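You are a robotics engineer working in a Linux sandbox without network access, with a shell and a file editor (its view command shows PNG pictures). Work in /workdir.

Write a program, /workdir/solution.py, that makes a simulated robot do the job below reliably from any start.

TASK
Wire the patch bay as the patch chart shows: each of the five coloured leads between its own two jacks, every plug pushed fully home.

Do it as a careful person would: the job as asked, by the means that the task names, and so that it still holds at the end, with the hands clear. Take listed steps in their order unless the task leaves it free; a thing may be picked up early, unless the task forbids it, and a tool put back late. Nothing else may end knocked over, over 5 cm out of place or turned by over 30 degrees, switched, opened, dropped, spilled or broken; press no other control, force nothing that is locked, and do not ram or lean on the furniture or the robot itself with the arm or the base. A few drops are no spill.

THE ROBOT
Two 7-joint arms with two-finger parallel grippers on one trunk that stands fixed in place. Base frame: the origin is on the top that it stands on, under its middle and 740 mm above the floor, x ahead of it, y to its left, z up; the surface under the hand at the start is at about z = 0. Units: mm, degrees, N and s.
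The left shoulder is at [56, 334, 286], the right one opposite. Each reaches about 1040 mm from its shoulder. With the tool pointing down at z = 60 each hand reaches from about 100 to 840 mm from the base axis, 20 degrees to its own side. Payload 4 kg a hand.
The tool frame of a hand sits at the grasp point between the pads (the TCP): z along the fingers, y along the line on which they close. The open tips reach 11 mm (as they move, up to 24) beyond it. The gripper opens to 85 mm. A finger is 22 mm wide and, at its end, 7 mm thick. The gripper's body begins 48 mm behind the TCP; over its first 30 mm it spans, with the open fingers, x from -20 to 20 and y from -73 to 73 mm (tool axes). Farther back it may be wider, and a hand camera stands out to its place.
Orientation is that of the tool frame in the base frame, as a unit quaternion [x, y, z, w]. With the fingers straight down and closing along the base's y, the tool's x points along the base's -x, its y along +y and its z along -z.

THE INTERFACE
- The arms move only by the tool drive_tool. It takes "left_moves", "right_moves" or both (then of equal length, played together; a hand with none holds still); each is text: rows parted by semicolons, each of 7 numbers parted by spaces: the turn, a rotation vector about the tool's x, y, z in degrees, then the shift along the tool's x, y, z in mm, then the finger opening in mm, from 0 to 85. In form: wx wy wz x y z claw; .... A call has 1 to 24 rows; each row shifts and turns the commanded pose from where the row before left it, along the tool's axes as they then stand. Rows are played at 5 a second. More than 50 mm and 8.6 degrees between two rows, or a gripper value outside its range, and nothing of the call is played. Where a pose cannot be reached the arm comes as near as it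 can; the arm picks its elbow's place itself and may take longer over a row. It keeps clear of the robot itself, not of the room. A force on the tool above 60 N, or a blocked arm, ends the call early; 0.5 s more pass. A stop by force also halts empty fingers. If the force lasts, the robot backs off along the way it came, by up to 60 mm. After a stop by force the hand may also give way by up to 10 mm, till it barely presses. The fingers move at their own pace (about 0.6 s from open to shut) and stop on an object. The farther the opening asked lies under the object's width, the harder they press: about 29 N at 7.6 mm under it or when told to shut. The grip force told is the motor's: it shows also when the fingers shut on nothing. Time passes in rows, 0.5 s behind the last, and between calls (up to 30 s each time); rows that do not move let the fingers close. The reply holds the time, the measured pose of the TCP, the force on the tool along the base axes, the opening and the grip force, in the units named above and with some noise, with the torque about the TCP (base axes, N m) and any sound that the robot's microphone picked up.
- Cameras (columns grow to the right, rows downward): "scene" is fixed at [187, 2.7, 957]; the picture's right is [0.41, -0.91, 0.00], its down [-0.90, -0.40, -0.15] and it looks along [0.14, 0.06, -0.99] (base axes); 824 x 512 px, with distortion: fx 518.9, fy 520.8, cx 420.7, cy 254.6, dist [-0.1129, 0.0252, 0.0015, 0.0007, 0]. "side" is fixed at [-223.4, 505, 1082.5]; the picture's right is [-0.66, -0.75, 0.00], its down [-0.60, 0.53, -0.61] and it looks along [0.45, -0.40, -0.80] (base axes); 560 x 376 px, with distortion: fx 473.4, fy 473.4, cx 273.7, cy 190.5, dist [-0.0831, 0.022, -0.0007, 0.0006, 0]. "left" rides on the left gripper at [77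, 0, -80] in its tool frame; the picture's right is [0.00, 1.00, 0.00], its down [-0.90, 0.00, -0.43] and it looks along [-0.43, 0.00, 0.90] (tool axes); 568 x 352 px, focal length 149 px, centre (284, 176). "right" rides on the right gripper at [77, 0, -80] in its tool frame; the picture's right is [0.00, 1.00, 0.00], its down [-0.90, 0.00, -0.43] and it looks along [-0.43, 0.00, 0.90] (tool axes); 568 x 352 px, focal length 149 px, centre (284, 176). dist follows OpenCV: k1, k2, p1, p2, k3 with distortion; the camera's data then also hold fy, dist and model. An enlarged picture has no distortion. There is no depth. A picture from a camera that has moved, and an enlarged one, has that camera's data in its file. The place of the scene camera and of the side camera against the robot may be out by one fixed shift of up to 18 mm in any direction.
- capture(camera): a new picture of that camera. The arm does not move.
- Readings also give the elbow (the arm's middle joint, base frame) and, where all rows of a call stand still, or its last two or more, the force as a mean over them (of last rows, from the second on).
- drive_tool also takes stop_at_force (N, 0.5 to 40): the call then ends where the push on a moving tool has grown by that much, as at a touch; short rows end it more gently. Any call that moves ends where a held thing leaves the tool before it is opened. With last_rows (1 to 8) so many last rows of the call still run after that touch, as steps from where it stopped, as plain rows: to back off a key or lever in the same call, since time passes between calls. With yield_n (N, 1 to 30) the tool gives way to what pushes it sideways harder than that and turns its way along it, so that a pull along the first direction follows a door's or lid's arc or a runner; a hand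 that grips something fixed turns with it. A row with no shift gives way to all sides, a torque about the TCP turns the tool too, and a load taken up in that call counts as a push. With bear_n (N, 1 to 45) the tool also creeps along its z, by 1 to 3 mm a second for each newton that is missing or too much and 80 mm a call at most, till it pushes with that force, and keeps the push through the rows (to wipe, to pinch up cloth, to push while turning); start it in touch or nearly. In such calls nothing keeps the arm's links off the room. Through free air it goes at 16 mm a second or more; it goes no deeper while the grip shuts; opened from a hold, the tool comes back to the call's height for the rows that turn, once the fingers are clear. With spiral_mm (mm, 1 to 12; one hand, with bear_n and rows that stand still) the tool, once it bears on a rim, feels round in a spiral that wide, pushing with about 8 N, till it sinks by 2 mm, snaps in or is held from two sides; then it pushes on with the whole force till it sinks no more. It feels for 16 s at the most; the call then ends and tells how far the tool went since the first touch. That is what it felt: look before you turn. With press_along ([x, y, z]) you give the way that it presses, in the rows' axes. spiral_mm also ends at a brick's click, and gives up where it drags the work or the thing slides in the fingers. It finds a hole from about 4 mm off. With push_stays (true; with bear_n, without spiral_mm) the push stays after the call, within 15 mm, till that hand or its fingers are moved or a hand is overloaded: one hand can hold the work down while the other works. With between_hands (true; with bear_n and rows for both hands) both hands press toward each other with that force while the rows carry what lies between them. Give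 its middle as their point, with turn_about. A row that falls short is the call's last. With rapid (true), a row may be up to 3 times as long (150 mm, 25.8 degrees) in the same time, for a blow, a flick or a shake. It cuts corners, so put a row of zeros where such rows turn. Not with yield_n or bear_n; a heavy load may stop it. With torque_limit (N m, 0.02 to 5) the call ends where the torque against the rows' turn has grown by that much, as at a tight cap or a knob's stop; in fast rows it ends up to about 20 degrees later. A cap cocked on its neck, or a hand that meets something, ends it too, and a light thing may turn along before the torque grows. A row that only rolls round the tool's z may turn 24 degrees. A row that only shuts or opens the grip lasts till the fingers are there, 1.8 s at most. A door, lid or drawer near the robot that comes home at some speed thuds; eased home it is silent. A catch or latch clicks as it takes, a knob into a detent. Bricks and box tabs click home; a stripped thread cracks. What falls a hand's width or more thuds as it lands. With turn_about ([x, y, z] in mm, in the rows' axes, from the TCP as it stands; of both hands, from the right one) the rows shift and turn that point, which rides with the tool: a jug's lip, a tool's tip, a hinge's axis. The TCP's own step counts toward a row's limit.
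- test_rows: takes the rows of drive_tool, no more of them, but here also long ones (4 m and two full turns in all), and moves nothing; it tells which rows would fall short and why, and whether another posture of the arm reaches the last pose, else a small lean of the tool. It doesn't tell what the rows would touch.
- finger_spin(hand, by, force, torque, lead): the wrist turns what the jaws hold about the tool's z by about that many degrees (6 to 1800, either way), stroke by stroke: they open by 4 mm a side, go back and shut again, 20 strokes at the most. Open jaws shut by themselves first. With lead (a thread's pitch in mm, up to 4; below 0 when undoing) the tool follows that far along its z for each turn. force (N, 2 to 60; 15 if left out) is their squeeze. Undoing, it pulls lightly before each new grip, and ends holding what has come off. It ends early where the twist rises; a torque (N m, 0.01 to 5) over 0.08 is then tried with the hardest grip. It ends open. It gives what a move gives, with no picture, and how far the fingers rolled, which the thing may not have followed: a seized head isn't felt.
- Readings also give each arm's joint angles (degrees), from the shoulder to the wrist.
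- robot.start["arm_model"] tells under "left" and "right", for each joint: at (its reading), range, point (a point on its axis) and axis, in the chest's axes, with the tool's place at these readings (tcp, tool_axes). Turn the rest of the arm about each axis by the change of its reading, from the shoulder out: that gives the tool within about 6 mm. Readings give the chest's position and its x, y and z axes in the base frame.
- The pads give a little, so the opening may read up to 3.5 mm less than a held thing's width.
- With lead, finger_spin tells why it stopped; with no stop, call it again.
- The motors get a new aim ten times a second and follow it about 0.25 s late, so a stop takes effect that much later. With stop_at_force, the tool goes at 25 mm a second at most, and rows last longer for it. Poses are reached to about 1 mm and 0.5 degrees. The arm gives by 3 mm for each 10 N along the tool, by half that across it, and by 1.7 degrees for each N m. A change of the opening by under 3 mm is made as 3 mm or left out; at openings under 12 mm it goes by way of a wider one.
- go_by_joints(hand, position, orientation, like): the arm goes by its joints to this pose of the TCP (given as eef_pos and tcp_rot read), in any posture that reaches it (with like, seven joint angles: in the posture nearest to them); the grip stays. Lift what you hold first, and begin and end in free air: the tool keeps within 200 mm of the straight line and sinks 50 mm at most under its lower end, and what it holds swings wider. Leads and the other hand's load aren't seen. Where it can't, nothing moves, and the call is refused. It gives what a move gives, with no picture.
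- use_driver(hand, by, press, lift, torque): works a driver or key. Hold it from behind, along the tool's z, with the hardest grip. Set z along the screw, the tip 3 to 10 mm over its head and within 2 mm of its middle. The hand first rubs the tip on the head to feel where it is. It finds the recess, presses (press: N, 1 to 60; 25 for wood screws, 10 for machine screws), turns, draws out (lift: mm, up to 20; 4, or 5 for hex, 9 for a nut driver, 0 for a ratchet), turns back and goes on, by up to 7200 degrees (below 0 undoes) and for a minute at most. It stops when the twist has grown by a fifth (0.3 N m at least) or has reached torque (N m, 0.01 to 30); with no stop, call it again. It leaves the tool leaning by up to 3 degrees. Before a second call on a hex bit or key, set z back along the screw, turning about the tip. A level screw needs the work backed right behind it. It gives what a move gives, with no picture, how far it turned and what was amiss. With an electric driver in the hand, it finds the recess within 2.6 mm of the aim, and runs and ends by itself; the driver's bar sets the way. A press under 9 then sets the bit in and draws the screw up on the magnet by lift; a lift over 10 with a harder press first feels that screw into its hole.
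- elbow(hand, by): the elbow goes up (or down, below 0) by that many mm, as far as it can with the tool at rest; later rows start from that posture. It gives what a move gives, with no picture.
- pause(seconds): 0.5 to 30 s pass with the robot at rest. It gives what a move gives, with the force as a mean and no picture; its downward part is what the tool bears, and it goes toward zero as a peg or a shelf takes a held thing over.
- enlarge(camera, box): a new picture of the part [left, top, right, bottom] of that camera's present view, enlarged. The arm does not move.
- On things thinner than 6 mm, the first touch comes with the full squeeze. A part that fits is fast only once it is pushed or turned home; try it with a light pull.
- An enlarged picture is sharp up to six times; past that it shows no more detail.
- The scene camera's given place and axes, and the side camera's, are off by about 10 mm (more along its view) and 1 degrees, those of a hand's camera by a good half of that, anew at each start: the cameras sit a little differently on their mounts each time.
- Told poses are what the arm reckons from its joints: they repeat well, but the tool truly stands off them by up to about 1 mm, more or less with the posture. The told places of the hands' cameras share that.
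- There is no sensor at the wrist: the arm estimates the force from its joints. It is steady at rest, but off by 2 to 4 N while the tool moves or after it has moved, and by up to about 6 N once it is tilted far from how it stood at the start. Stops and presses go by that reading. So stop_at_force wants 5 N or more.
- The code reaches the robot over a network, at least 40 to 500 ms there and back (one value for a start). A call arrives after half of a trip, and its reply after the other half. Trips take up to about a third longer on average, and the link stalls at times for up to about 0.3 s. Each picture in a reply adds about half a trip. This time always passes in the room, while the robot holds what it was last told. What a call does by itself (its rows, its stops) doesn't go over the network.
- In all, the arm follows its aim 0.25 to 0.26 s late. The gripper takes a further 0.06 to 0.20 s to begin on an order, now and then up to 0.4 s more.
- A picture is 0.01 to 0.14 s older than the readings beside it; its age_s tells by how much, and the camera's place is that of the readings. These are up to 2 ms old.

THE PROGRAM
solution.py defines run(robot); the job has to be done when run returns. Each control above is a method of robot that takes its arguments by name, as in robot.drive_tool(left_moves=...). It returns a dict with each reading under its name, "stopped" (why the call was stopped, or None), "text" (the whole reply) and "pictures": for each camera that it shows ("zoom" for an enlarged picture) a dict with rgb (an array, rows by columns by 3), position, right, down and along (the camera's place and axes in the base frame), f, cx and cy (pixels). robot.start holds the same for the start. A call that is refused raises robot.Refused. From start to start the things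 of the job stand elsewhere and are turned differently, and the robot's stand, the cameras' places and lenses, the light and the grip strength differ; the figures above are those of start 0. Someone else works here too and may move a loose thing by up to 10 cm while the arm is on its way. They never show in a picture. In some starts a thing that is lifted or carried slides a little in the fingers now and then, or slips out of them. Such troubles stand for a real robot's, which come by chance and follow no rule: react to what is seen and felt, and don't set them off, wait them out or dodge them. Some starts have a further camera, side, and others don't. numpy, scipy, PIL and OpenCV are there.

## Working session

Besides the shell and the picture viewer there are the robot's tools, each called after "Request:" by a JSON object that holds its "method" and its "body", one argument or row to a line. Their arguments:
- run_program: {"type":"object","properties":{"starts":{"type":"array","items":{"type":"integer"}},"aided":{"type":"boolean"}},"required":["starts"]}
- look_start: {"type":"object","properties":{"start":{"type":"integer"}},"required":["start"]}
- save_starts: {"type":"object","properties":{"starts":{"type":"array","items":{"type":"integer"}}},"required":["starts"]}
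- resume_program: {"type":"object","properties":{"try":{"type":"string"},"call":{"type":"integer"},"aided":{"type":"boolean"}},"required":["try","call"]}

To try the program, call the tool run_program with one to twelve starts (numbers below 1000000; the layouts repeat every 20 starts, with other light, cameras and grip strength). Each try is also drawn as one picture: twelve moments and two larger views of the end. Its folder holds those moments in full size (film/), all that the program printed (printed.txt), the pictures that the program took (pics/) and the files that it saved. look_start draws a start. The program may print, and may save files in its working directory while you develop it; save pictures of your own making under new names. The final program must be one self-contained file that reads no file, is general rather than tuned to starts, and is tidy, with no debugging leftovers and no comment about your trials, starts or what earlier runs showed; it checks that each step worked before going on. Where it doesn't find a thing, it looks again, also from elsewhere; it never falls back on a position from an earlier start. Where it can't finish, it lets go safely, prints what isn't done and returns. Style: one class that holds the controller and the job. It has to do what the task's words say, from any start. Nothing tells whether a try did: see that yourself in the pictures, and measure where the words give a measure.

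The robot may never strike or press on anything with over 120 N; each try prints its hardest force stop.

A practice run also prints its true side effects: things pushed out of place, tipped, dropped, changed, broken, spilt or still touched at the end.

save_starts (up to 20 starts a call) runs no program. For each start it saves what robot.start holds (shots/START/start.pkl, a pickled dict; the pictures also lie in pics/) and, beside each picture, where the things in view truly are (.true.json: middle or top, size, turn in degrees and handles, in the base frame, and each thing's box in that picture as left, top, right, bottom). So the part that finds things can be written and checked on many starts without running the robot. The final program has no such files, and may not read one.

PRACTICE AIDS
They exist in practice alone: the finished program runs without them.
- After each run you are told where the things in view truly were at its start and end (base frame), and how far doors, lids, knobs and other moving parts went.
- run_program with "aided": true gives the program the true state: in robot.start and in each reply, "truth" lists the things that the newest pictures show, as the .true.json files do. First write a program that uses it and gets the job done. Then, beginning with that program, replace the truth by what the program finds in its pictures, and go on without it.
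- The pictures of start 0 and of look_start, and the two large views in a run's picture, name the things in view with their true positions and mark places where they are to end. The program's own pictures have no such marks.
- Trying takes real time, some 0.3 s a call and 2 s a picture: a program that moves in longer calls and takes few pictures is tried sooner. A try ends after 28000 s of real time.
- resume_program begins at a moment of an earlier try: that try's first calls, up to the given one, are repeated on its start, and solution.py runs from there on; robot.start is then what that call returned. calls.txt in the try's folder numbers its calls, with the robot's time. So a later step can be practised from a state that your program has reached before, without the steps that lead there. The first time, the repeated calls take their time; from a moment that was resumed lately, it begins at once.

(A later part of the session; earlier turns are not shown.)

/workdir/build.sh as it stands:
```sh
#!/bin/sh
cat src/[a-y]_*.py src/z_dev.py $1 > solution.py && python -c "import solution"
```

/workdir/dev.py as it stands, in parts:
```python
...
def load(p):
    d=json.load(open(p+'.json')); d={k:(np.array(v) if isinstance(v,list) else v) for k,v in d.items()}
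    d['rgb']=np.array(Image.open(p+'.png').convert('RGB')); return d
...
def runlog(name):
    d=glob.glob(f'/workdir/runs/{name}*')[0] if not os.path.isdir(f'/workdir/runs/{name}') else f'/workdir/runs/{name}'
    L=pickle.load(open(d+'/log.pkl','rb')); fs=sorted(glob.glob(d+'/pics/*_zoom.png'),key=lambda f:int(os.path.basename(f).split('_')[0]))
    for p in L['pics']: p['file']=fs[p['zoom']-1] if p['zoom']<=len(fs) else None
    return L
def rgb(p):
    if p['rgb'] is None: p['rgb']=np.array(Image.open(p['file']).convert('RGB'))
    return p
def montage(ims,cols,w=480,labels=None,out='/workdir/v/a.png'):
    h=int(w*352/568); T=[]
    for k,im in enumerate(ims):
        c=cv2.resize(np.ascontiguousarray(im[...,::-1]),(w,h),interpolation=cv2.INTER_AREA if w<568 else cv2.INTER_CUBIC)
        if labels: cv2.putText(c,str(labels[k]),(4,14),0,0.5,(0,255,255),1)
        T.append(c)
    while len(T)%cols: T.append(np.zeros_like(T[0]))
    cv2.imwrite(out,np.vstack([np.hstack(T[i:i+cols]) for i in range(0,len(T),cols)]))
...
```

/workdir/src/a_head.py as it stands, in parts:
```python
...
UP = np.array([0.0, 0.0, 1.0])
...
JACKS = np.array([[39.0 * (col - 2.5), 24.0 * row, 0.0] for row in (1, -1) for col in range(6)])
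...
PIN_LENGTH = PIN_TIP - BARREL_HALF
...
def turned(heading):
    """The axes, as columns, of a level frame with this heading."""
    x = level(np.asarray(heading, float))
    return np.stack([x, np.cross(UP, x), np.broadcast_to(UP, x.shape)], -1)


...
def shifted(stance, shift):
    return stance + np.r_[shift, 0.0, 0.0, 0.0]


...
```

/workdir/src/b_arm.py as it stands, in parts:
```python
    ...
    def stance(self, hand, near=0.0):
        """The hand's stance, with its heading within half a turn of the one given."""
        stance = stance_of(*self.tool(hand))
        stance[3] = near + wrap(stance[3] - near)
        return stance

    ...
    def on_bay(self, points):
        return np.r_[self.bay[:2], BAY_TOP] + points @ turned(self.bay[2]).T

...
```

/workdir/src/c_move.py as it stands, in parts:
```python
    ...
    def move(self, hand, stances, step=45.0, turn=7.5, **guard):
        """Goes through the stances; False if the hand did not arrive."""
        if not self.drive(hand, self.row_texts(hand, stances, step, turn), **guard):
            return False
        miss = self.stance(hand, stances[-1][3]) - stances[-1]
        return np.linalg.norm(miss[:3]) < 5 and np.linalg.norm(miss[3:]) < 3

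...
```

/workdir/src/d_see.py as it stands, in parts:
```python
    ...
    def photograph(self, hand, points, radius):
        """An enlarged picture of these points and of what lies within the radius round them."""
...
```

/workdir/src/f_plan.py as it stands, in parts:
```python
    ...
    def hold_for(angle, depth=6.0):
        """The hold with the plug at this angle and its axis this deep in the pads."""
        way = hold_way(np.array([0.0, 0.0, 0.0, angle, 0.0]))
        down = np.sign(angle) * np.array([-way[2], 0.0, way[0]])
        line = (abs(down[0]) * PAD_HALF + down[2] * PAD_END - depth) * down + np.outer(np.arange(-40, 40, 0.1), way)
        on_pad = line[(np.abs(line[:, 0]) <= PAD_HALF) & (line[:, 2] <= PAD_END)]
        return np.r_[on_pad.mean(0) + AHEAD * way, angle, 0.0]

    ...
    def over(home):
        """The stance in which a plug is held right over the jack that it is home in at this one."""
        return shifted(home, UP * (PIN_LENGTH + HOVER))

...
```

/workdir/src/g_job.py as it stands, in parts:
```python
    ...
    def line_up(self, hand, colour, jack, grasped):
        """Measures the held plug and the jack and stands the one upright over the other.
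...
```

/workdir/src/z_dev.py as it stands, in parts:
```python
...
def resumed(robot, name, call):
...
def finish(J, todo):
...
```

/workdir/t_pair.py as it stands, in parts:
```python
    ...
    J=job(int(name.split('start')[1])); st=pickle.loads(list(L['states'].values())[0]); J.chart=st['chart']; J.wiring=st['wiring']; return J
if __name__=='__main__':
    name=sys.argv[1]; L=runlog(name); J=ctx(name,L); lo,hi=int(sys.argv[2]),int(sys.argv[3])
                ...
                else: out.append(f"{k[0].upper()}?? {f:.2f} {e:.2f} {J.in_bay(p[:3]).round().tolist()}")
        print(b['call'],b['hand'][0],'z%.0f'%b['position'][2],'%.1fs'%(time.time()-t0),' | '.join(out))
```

```bash
cd /workdir && cat > x1.py <<'E'


def run(robot):
    J = resumed(robot, "014_start0", 115)
    def todo():
        hand, colour, jack = "right", "blue", 7; J.openings[hand] = 0.0; J.active = hand
        J.mounts, _ = pickle.load(open("/workdir/runs/014_start0/cal.pkl", "rb"))
        for offset in [(0, 0), (-1.5, 0), (1.5, 0), (0, 1.5), (0, -1.5)]:
            hold, home = J.line_up(hand, colour, jack, J.hold_for(45.0))
            aim = shifted(home, turned(home[3]) @ np.r_[offset, 0])
            J.move(hand, [shifted(aim, UP * (PIN_LENGTH + 5))], step=25.0)
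            f0 = np.array(J.readings[hand + "_contact_force"])
            print("OFFSET", offset, "f0", f0)
            J.tag = "near"; J.photograph(hand, J.on_bay(JACKS[jack]) + 20 * UP, 40.0)
            J.snapped = False
            for h in (27, 23, 19, 15, 11, 7, 3, 0, -3, -6):
                ok = J.move(hand, [shifted(aim, UP * h)], step=2.0)
                f = (np.array(J.readings[hand + "_contact_force"]) - f0) @ turned(home[3])
                print("   h", h, "at", (J.stance(hand, aim[3]) - aim)[:3] @ turned(home[3]), (J.stance(hand, aim[3]) - aim)[3:], "F", f, J.snapped, J.readings["stopped"])
                if f[2] > 28 or J.snapped: break
            J.tag = "deep"; J.photograph(hand, J.on_bay(JACKS[jack]) + 20 * UP, 40.0)
            J.move(hand, [shifted(aim, UP * (PIN_LENGTH + 5)), J.over(aim)], step=10.0)
    finish(J, todo)
E
./build.sh x1.py
```

```text
(no output)
```

Request:
{"method": "resume_program", "body": {
  "try": "014_start0",
  "call": 115,
  "aided": true
}}

```text
start 0: the program ran to its end; ended at 370 s after 77 calls; force stops 0; side effects: pb blue lead a is still touched; picture: runs/015_start0/film.png
truly, at the start (base frame, mm): red patch lead middle [388.0, 320.0, 3.0]; red plug middle [269.0, 342.0, 7.0], turned -91.0 degrees; red plug middle [268.0, 302.0, 7.0], turned -91.0 degrees; yellow patch lead middle [241.0, -40.0, 3.0]; yellow plug middle [135.0, -101.0, 7.0], turned -51.0 degrees; yellow plug middle [161.0, -132.0, 7.0], turned -52.0 degrees; blue patch lead middle [389.0, -238.0, 3.0]; blue plug middle [269.0, -214.0, 7.0], turned -92.0 degrees; blue plug middle [268.0, -254.0, 7.0], turned -92.0 degrees; green patch lead middle [419.0, 118.0, 3.0]; green plug middle [399.0, -2.0, 7.0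], turned 0.0 degrees; green plug middle [439.0, -2.0, 7.0], turned 0.0 degrees; white patch lead middle [228.0, 190.0, 3.0]; white plug middle [172.0, 159.0, 7.0], turned -108.0 degrees; white plug middle [159.0, 121.0, 7.0], turned -108.0 degrees; patch chart middle [609.0, -27.0, 133.0], turned -89.0 degrees
truly, at the end (base frame, mm): red patch lead middle [388.0, 320.0, 3.0]; red plug middle [269.0, 342.0, 7.0], turned -91.0 degrees; red plug middle [268.0, 302.0, 7.0], turned -91.0 degrees; yellow patch lead middle [240.0, -40.0, 3.0]; yellow plug middle [135.0, -101.0, 7.0], turned -51.0 degrees; yellow plug middle [161.0, -132.0, 7.0], turned -51.0 degrees; blue patch lead middle [341.0, 46.0, 169.0]; blue plug middle [263.0, 93.0, 169.0], turned -90.0 degrees; blue plug middle [321.0, -86.0, 64.0], turned 4.0 degrees; green patch lead middle [247.0, 14.0, 145.0]; green plug middle [267.0, 51.0, 61.0], turned 13.0 degrees; green plug middle [320.0, 19.0, 61.0], turned 5.0 degrees; white patch lead middle [220.0, 184.0, 3.0]; white plug middle [159.0, 162.0, 10.0], turned -119.0 degrees; white plug middle [145.0, 119.0, 7.0], turned -111.0 degrees; patch bay middle [293.0, 35.0, 28.0], turned -82.0 degrees

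    !! call 148 heard: pop
[149 t316 r102]   hold [-0.2  0.5  0.7  4.1 -0.8] 1.89 tilt 3.4 true 4 dcentre [-0.1  1.1  1.3]
[150 t316 r105]   lined up 7 [299.5  34.3 -88.6] [0.78, 0.84]
OFFSET (1.5, 0) f0 [ 0.1  0.7 -0.4]
   h 27 at [-0.  -0.1 29. ] [ 0.1 -0.1  0. ] F [0.4 1.  5.5] False None
   h 23 at [ 0.   0.5 20.6] [0.  0.1 0. ] F [0.3 1.1 0.9] False None
   h 19 at [ 0.2  0.1 20.3] [-0.1  0.3 -0.1] F [0.7 2.5 3. ] False None
   h 15 at [-0.3  0.2 18.1] [-0.1 -0.2 -0.3] F [-0.4  3.7  9.9] False None
   h 11 at [-1.  -0.1 12.3] [-0.2 -0.2  0. ] F [-2.7  3.7 11.2] False None
   h 7 at [-1.2 -0.4 11.1] [-0.1  0.1 -0.7] F [-4.1  6.2 18.9] False None
   h 3 at [-1.3 -0.  -0.2] [-0.   0.2 -0.1] F [-6.7  3.5 12.2] True None
    !! call 161 heard: pop
[162 t332 r139]   hold [-0.4  0.8  0.4  1.5 -1.4] 1.89 tilt 1.3 true 1 dcentre [-0.1  1.   1.1]
[164 t332 r144]   lined up 7 [296.9  35.1 -85.8] [0.73, 0.84]
OFFSET (0, 1.5) f0 [-1.4 -0.4  0. ]
   h 27 at [-0.2 -0.8 27.8] [-0.  -0.2 -0.1] F [ 0.2 -0.3  0. ] False None
   h 23 at [-0.3 -0.4 23.6] [ 0.1  0.1 -0.1] F [-1.8 -2.1  1.9] False None
   h 19 at [ 0.1 -0.  20.2] [ 0.  -0.  -0.3] F [-1.4 -3.   3.9] False None
   h 15 at [-0.1 -0.  15.3] [ 0.1  0.  -0.1] F [-0.9 -4.   6.3] False None
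   h 11 at [-0.1 -0.  12.4] [-0.1 -0.   0.1] F [-2.1 -1.3  8.8] False None
   h 7 at [-0.4 -0.4 11. ] [ 0.  -0.3 -0.2] F [-1.6 -1.4 16.2] False None
   h 3 at [-0.6 -0.6  1. ] [ 0.2  0.1 -0.1] F [-2.3 -3.8 13. ] False None
   h 0 at [-0.4 -0.4 -0.5] [ 0.1  0.  -0.2] F [-2.5 -4.2 11.6] True None
    !! call 176 heard: pop
[177 t350 r185]   hold [-0.7  0.6  0.4  6.4  0.2] 1.78 tilt 5.9 true 7 dcentre [-1.   0.9  0.9]
[179 t350 r191]   lined up 7 [295.6  33.3 -82.9] [0.8, 0.83]
OFFSET (0, -1.5) f0 [-0.5 -1.3  1.1]
   h 27 at [-0.1  0.4 27.9] [-0.1 -0.  -0. ] F [ 1.1 -0.4  3.1] False None
   h 23 at [-0.7  1.  21.3] [ 0.2  0.4 -0.2] F [-0.2 -0.1 -0.5] False None
   h 19 at [-0.2  0.2 20.5] [-0.2  0.3 -0. ] F [-1.4  3.6  1.3] False None
   h 15 at [ 0.1  0.1 17.6] [-0.1 -0.  -0. ] F [-0.1  5.5  8.2] False None
   h 11 at [-0.3  0.1 12.5] [-0.  -0.4 -0.1] F [0.9 5.1 8.7] False None
   h 7 at [-0.8 -0.1 10.4] [-0.2  0.2 -0.7] F [ 1.2  7.8 19.1] False None
   h 3 at [-1.   0.4  0.3] [ 0.  -0.3 -0.1] F [-1.   6.  12.1] False None
   h 0 at [-0.9  0.3  0. ] [-0.1 -0.  -0.2] F [-3.1  6.2 12.1] False None
   h -3 at [-0.6  0.3 -2.9] [ 0.  0. -0.] F [-5.3  6.6 12.3] True None
    !! call 192 heard: pop
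[192 t370 r232] END seated 2 places 0
```

```bash
cd /workdir && head -32 runs/015_start0/printed.txt; python -c "
from dev import *
L=runlog('015_start0'); P=[p for p in L['pics'] if p['tag'] in ('near','deep')]
montage([rgb(p)['rgb'] for p in P],4,480,[(p['call'],p['tag']) for p in P])"
```

```text
[116 t0 r3]   hold [ 1.1  0.6  3.5  0.4 -0.7] 1.83 tilt 0.8 true 1 dcentre [-1.2  0.5  1.8]
[117 t0 r7]   lined up 7 [301.3  34.4 -90.7] [0.72, 0.85]
OFFSET (0, 0) f0 [-1.8  0.3  0.4]
   h 27 at [-0.3  0.1 27.9] [0.3 0.1 0.2] F [-2.6  0.1  1.3] False None
   h 23 at [ 0.  -0.5 22.5] [-0.3  0.3 -0. ] F [-3.   1.4 -0.3] False None
   h 19 at [ 0.1  0.4 19.3] [ 0.2 -0.1  0.2] F [-0.   1.9  2. ] False None
   h 15 at [ 0.6  0.5 17.2] [ 0.1 -0.1 -0.4] F [-1.7  2.2  5.2] False None
   h 11 at [-0.5 -0.1 11.3] [-0.2  0.1 -0. ] F [0.2 4.5 7.5] False None
   h 7 at [-0.3 -0.4  9.9] [-0.2 -0.1 -0.1] F [-0.   2.9 12.8] False None
   h 3 at [-0.6 -0.2  1.6] [ 0.2 -0.1 -0.4] F [-0.6  2.   9.4] False None
   h 0 at [-0.9  0.1 -0.3] [ 0.  -0.3 -0. ] F [-4.2  1.6  8.9] True None
    !! call 129 heard: pop
[130 t291 r46]   hold [ 1.4  0.2  3.7  0.9 -1.2] 1.87 tilt 1.3 true 2 dcentre [-0.6  0.4  1.4]
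[134 t299 r64]   hold [ 2.   0.4  2.9  0.8 -0.9] 1.82 tilt 0.3 true 1 dcentre [-0.7  0.2  1.4]
[135 t299 r67]   lined up 7 [299.4  34.2 -88.6] [0.76, 0.83]
OFFSET (-1.5, 0) f0 [-1.3  0.   0.2]
   h 27 at [ 0.1  0.6 27.6] [ 0.1  0.1 -0.4] F [-1.9  1.  -0.2] False None
   h 23 at [ 0.3  0.4 22. ] [-0.2  0.2  0.2] F [-1.   2.7  1.4] False None
   h 19 at [ 0.4 -0.  20.3] [-0.1  0.2  0.2] F [0.4 3.2 4.7] False None
   h 15 at [ 0.6 -0.4 17. ] [ 0.1  0.  -0.2] F [0.9 4.4 9.1] False None
   h 11 at [ 0.7 -0.3 12.3] [ 0.  -0.3 -0.1] F [1.7 5.9 9.3] False None
   h 7 at [ 0.6 -0.5 10.6] [-0.2 -0.5 -0.2] F [ 2.8  5.8 16.5] False None
   h 3 at [ 0.1 -0.2  0.7] [0.1 0.2 0.3] F [ 2.1  2.3 12.4] False None
   h 0 at [ 0.2 -0.2 -1.2] [ 0.1  0.1 -0. ] F [ 1.5  2.6 11.1] False None
   h -3 at [-0.1  0.1 -2.7] [ 0.1 -0.1  0.2] F [ 3.4  4.3 10.4] True None
    !! call 148 heard: pop
[149 t316 r102]   hold [-0.2  0.5  0.7  4.1 -0.8] 1.89 tilt 3.4 true 4 dcentre [-0.1  1.1  1.3]
[150 t316 r105]   lined up 7 [299.5  34.3 -88.6] [0.78, 0.84]
OFFSET (1.5, 0) f0 [ 0.1  0.7 -0.4]
   h 27 at [-0.  -0.1 29. ] [ 0.1 -0.1  0. ] F [0.4 1.  5.5] False None
   h 23 at [ 0.   0.5 20.6] [0.  0.1 0. ] F [0.3 1.1 0.9] False None
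   h 19 at [ 0.2  0.1 20.3] [-0.1  0.3 -0.1] F [0.7 2.5 3. ] False None
```

View /workdir/v/a.png

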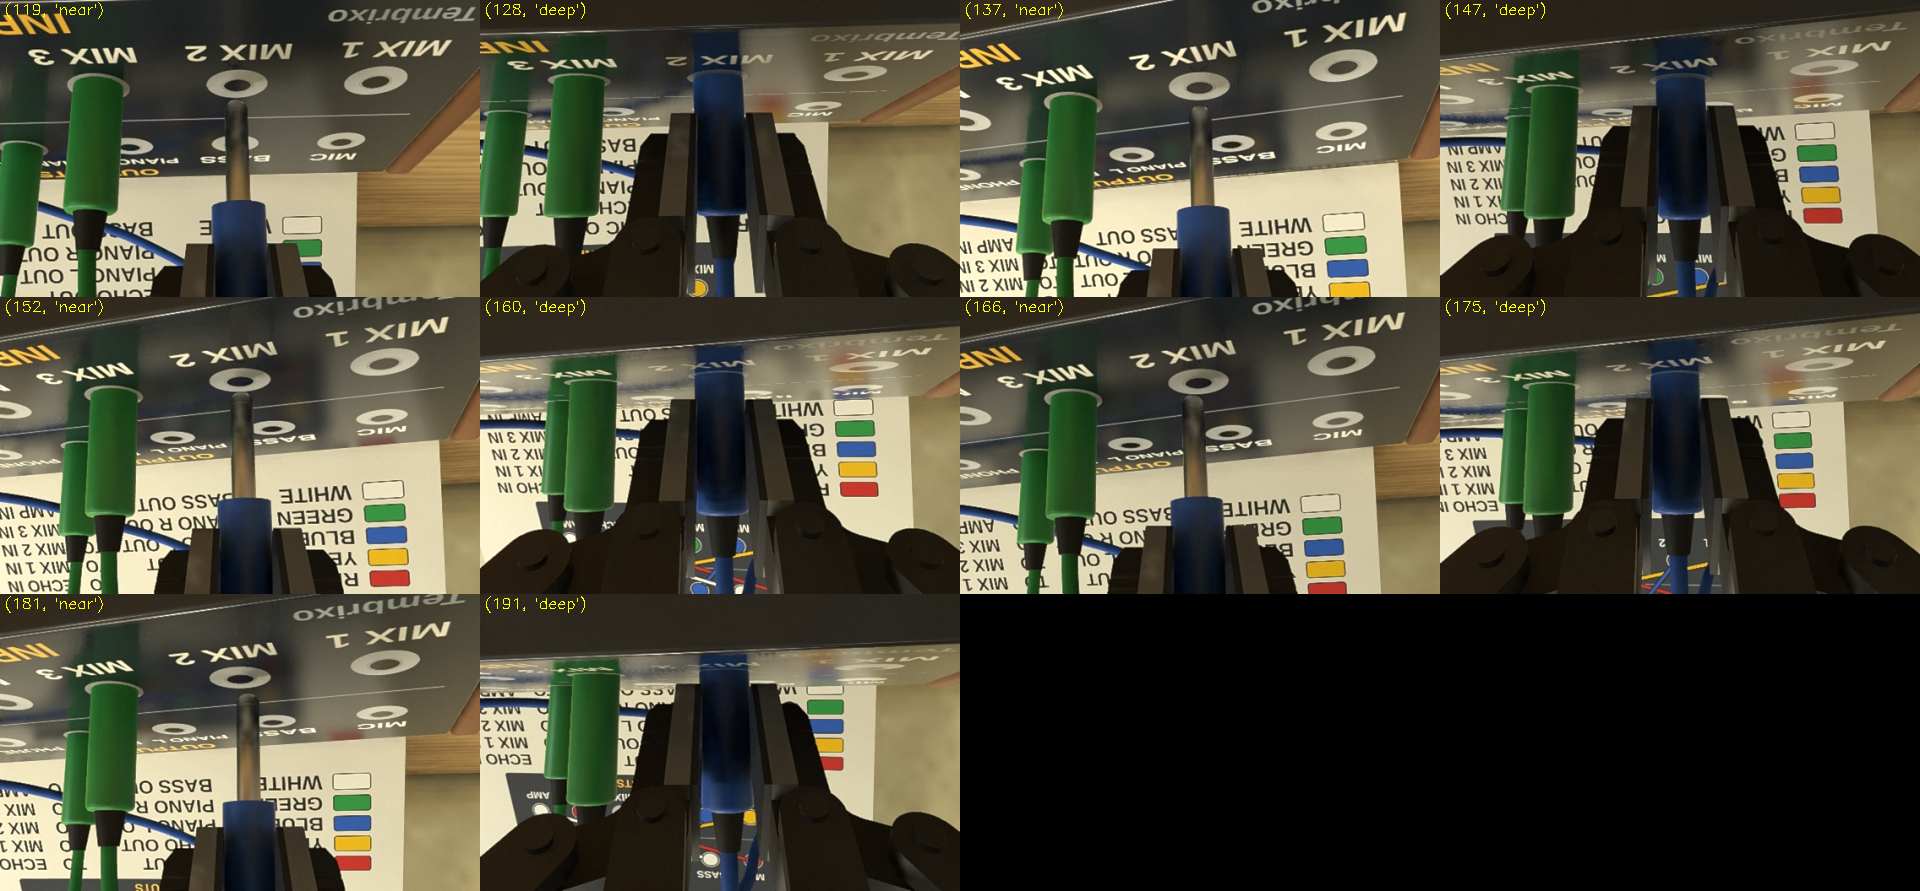

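```bash
cd /workdir && sed -n 92,122p runs/014_start3/calls.txt | tr '\n' ';'; python -c "
from dev import *
L=runlog('014_start3'); P=[p for p in L['pics'] if p['call'] in range(46,64) or p['call'] in range(88,116) or p['call'] in range(426,443)]
print([p['call'] for p in P])
for p in P:
    if p['call']>88 and p['call']<116: print(p['call'],[(t['centre'],t['yaw'],t.get('tilt')) for t in p['truth'] if t['name']=='green plug'])
montage([rgb(p)['rgb'] for p in P],5,384,[(p['call']) for p in P])"
```

```text
92 251.1 s drive_tool;93 252.0 s drive_tool;94 252.2 s enlarge;95 253.4 s drive_tool;96 253.6 s enlarge;97 254.0 s enlarge;98 257.1 s drive_tool;99 258.6 s drive_tool;100 260.1 s drive_tool;101 261.6 s drive_tool;102 264.6 s drive_tool;103 267.3 s drive_tool;104 268.3 s drive_tool;105 268.5 s enlarge;106 269.7 s drive_tool;107 269.9 s enlarge;108 270.3 s enlarge;109 275.4 s drive_tool;110 276.5 s drive_tool;111 276.7 s enlarge;112 277.9 s drive_tool;113 278.1 s enlarge;114 278.5 s enlarge;115 282.9 s drive_tool;116 284.4 s drive_tool;117 286.3 s drive_tool;118 287.6 s drive_tool;119 291.2 s drive_tool;120 291.4 s enlarge;121 293.2 s enlarge;122 294.8 s drive_tool;[46, 49, 51, 54, 56, 60, 62, 63, 90, 92, 95, 97, 98, 106, 108, 109, 112, 114, 115, 432, 434, 435, 440, 442]
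90 [([327.0, 48.0, 24.0], -23.0, 54), ([264.0, 26.0, 60.0], -10.0, 1)]
92 [([327.0, 48.0, 24.0], -23.0, 54), ([264.0, 26.0, 60.0], -10.0, 1)]
95 [([327.0, 48.0, 24.0], -23.0, 54), ([264.0, 26.0, 60.0], -10.0, 1)]
97 [([327.0, 48.0, 24.0], -23.0, 54), ([264.0, 26.0, 60.0], -10.0, 1)]
98 [([327.0, 48.0, 24.0], -23.0, 54), ([264.0, 26.0, 60.0], -10.0, 1)]
106 [([327.0, 17.0, 24.0], -9.0, 54), ([264.0, 26.0, 60.0], -10.0, 0)]
108 [([327.0, 17.0, 24.0], -9.0, 54), ([264.0, 26.0, 60.0], -10.0, 0)]
109 [([327.0, 17.0, 24.0], -9.0, 54), ([264.0, 26.0, 60.0], -10.0, 0)]
112 [([327.0, 17.0, 24.0], -9.0, 54), ([264.0, 26.0, 60.0], -10.0, 0)]
114 [([327.0, 17.0, 24.0], -9.0, 54), ([264.0, 26.0, 60.0], -10.0, 0)]
115 [([327.0, 17.0, 24.0], -9.0, 54), ([264.0, 26.0, 60.0], -10.0, 0)]
```

View /workdir/v/a.png

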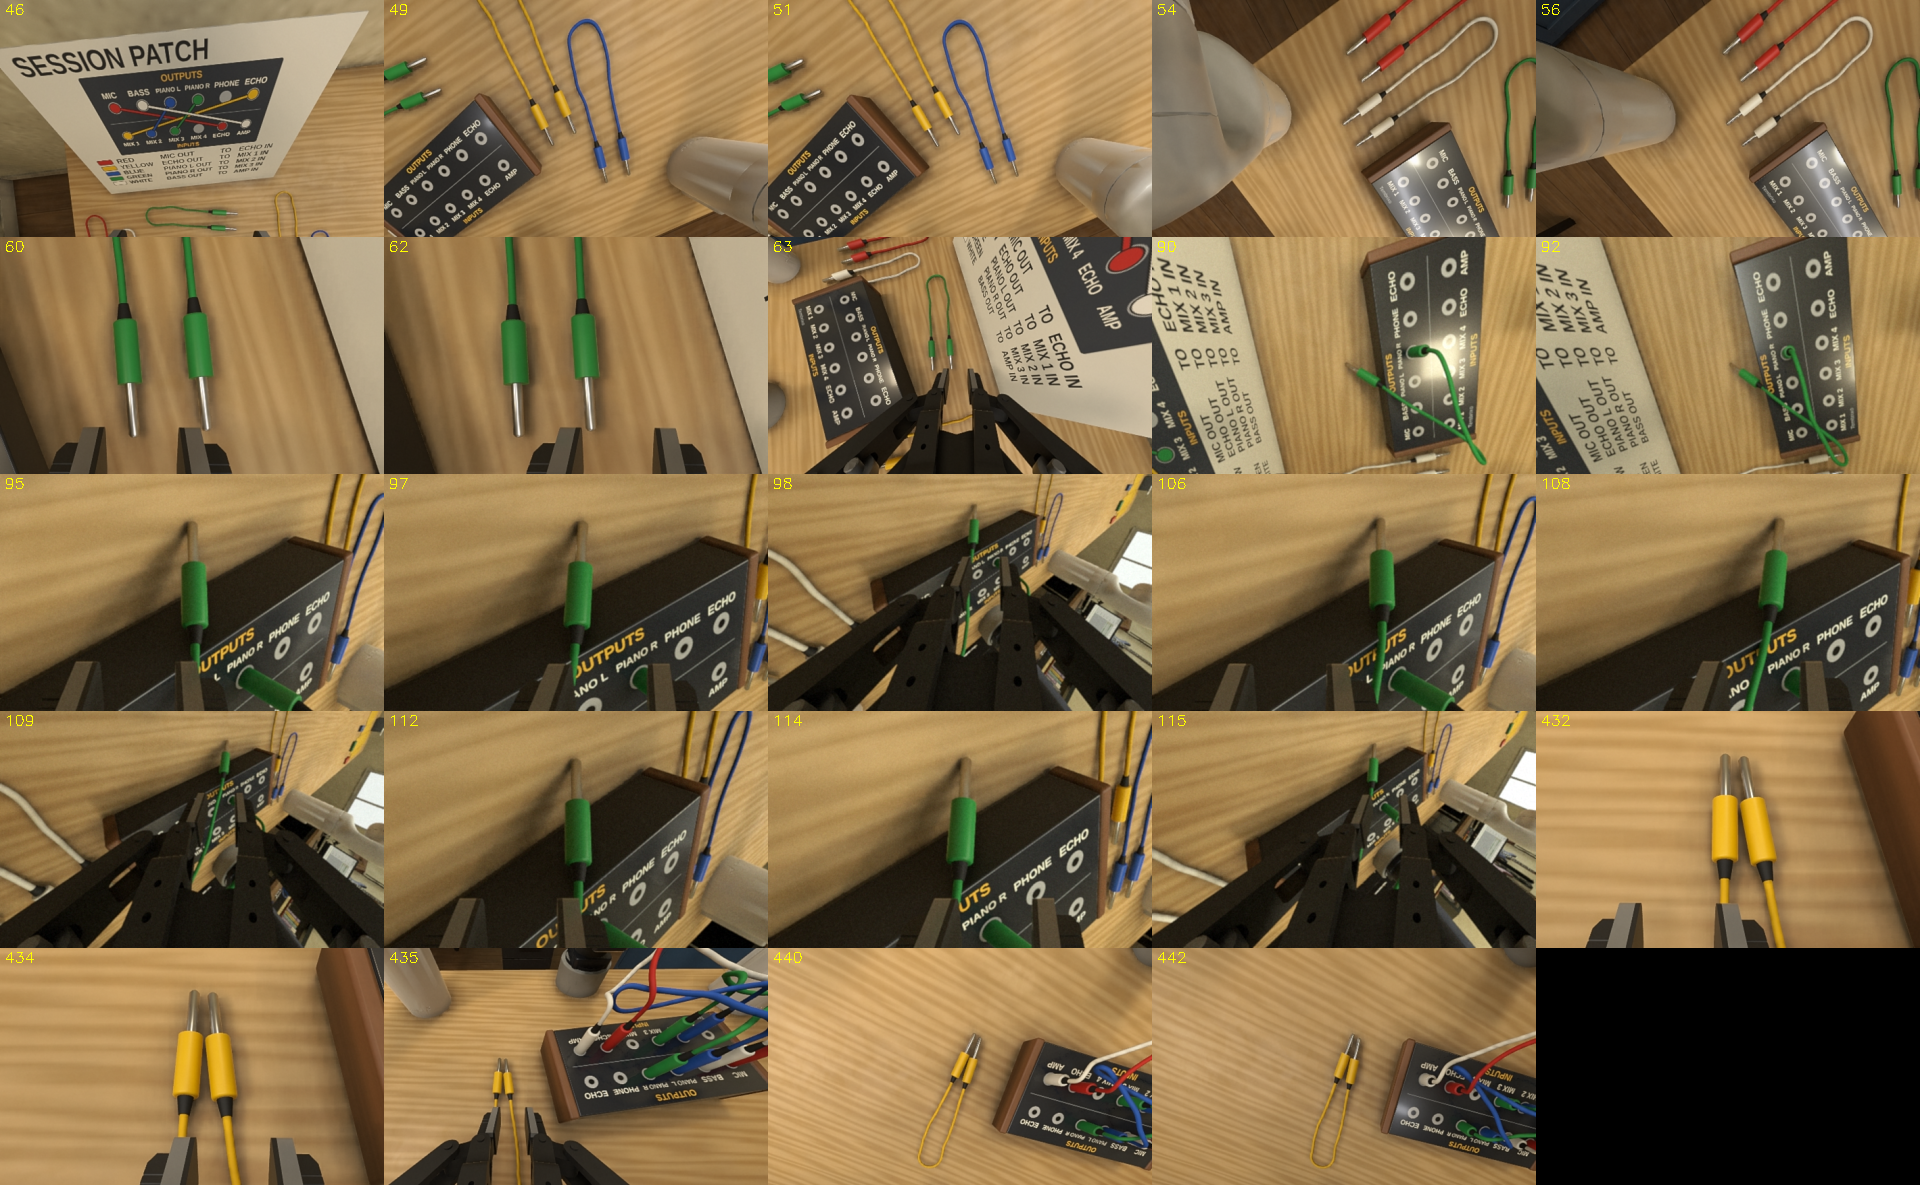

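```bash
cd /workdir && cat t_pair.py; ls runs; cat > t_set.py <<'E'
from dev import *
# collects picture pairs with truth from aided runs
def pairs(name):
    L=runlog(name); P=L['pics']; out=[]
    states={c:pickle.loads(s) for c,s in L['states'].items()}
    st0=states[min(states)]
    for a,b in zip(P,P[1:]):
        if b['call']-a['call']==2 and a['cast'] is not None and a['tag'] is None and b['tag'] is None and a['file'] and b['file'] and a['hand']==b['hand']:
            d=np.linalg.norm(a['position']-b['position'])
            if abs(d-90)<6 or abs(d-50)<6:
                th={}
                for t in (a['truth'] or [])+(b['truth'] or []):
                    if t['name'].endswith(' plug') and all(np.linalg.norm(np.subtract(t['centre'],k[1]))>5 for k in th if k[0]==t['name']): th[(t['name'],tuple(t['centre']))]=t
                out.append(dict(name=name,a=a,b=b,true=list(th.values()),bay=b['bay'],chart=st0['chart'],wiring=st0['wiring'],close=d<70))
    return out
if __name__=='__main__':
    S=[p for n in sys.argv[1:] for p in pairs(n)]
    print(len(S),sum(p['close'] for p in S)); pickle.dump(S,open('pairs.pkl','wb'))
E
python t_set.py 011_start0 011_start3 014_start0 014_start3
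```

```text
from dev import *
def pairs(L):
    P=L['pics']
    for a,b in zip(P,P[1:]):
        d=b['tool'][0]-a['tool'][0]
        if b['call']-a['call']==2 and a['hand']==b['hand'] and 40<np.linalg.norm(d)<100 and np.abs(a['tool'][1]-b['tool'][1]).max()<.03 and a['cast'] is not None: yield a,b
def ctx(name,L):
    J=job(int(name.split('start')[1])); st=pickle.loads(list(L['states'].values())[0]); J.chart=st['chart']; J.wiring=st['wiring']; return J
if __name__=='__main__':
    name=sys.argv[1]; L=runlog(name); J=ctx(name,L); lo,hi=int(sys.argv[2]),int(sys.argv[3])
    for a,b in pairs(L):
        if not lo<=b['call']<=hi: continue
        J.bay=b['bay']; pics=[rgb(a),rgb(b)]; t0=time.time(); out=[]
        for k in (sys.argv[4:] or HUES):
            T=[t for t in b['truth'] if t['name']==k+' plug']
            for p,f,e in J.find_plugs(pics,k):
                c=p[:3]+10*pin_way(p); t=min(T,key=lambda t:np.linalg.norm(t['centre']-c),default=None)
                if t and np.linalg.norm(t['centre']-c)<15: out.append(f"{k[0]} {f:.2f} {e:.2f} d{np.round(c-t['centre'],1).tolist()} rise {p[4]:.0f}/{t.get('tilt',0)-90}")
                else: out.append(f"{k[0].upper()}?? {f:.2f} {e:.2f} {J.in_bay(p[:3]).round().tolist()}")
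        print(b['call'],b['hand'][0],'z%.0f'%b['position'][2],'%.1fs'%(time.time()-t0),' | '.join(out))
002_start2
003_start0
004_start0
005_start0
006_start0
007_start0
008_start0
008_start1
008_start2
008_start3
009_start0
009_start3
010_start0
010_start3
011_start0
011_start3
012_start3
013_start3
014_start0
014_start3
015_start0
130 57
```

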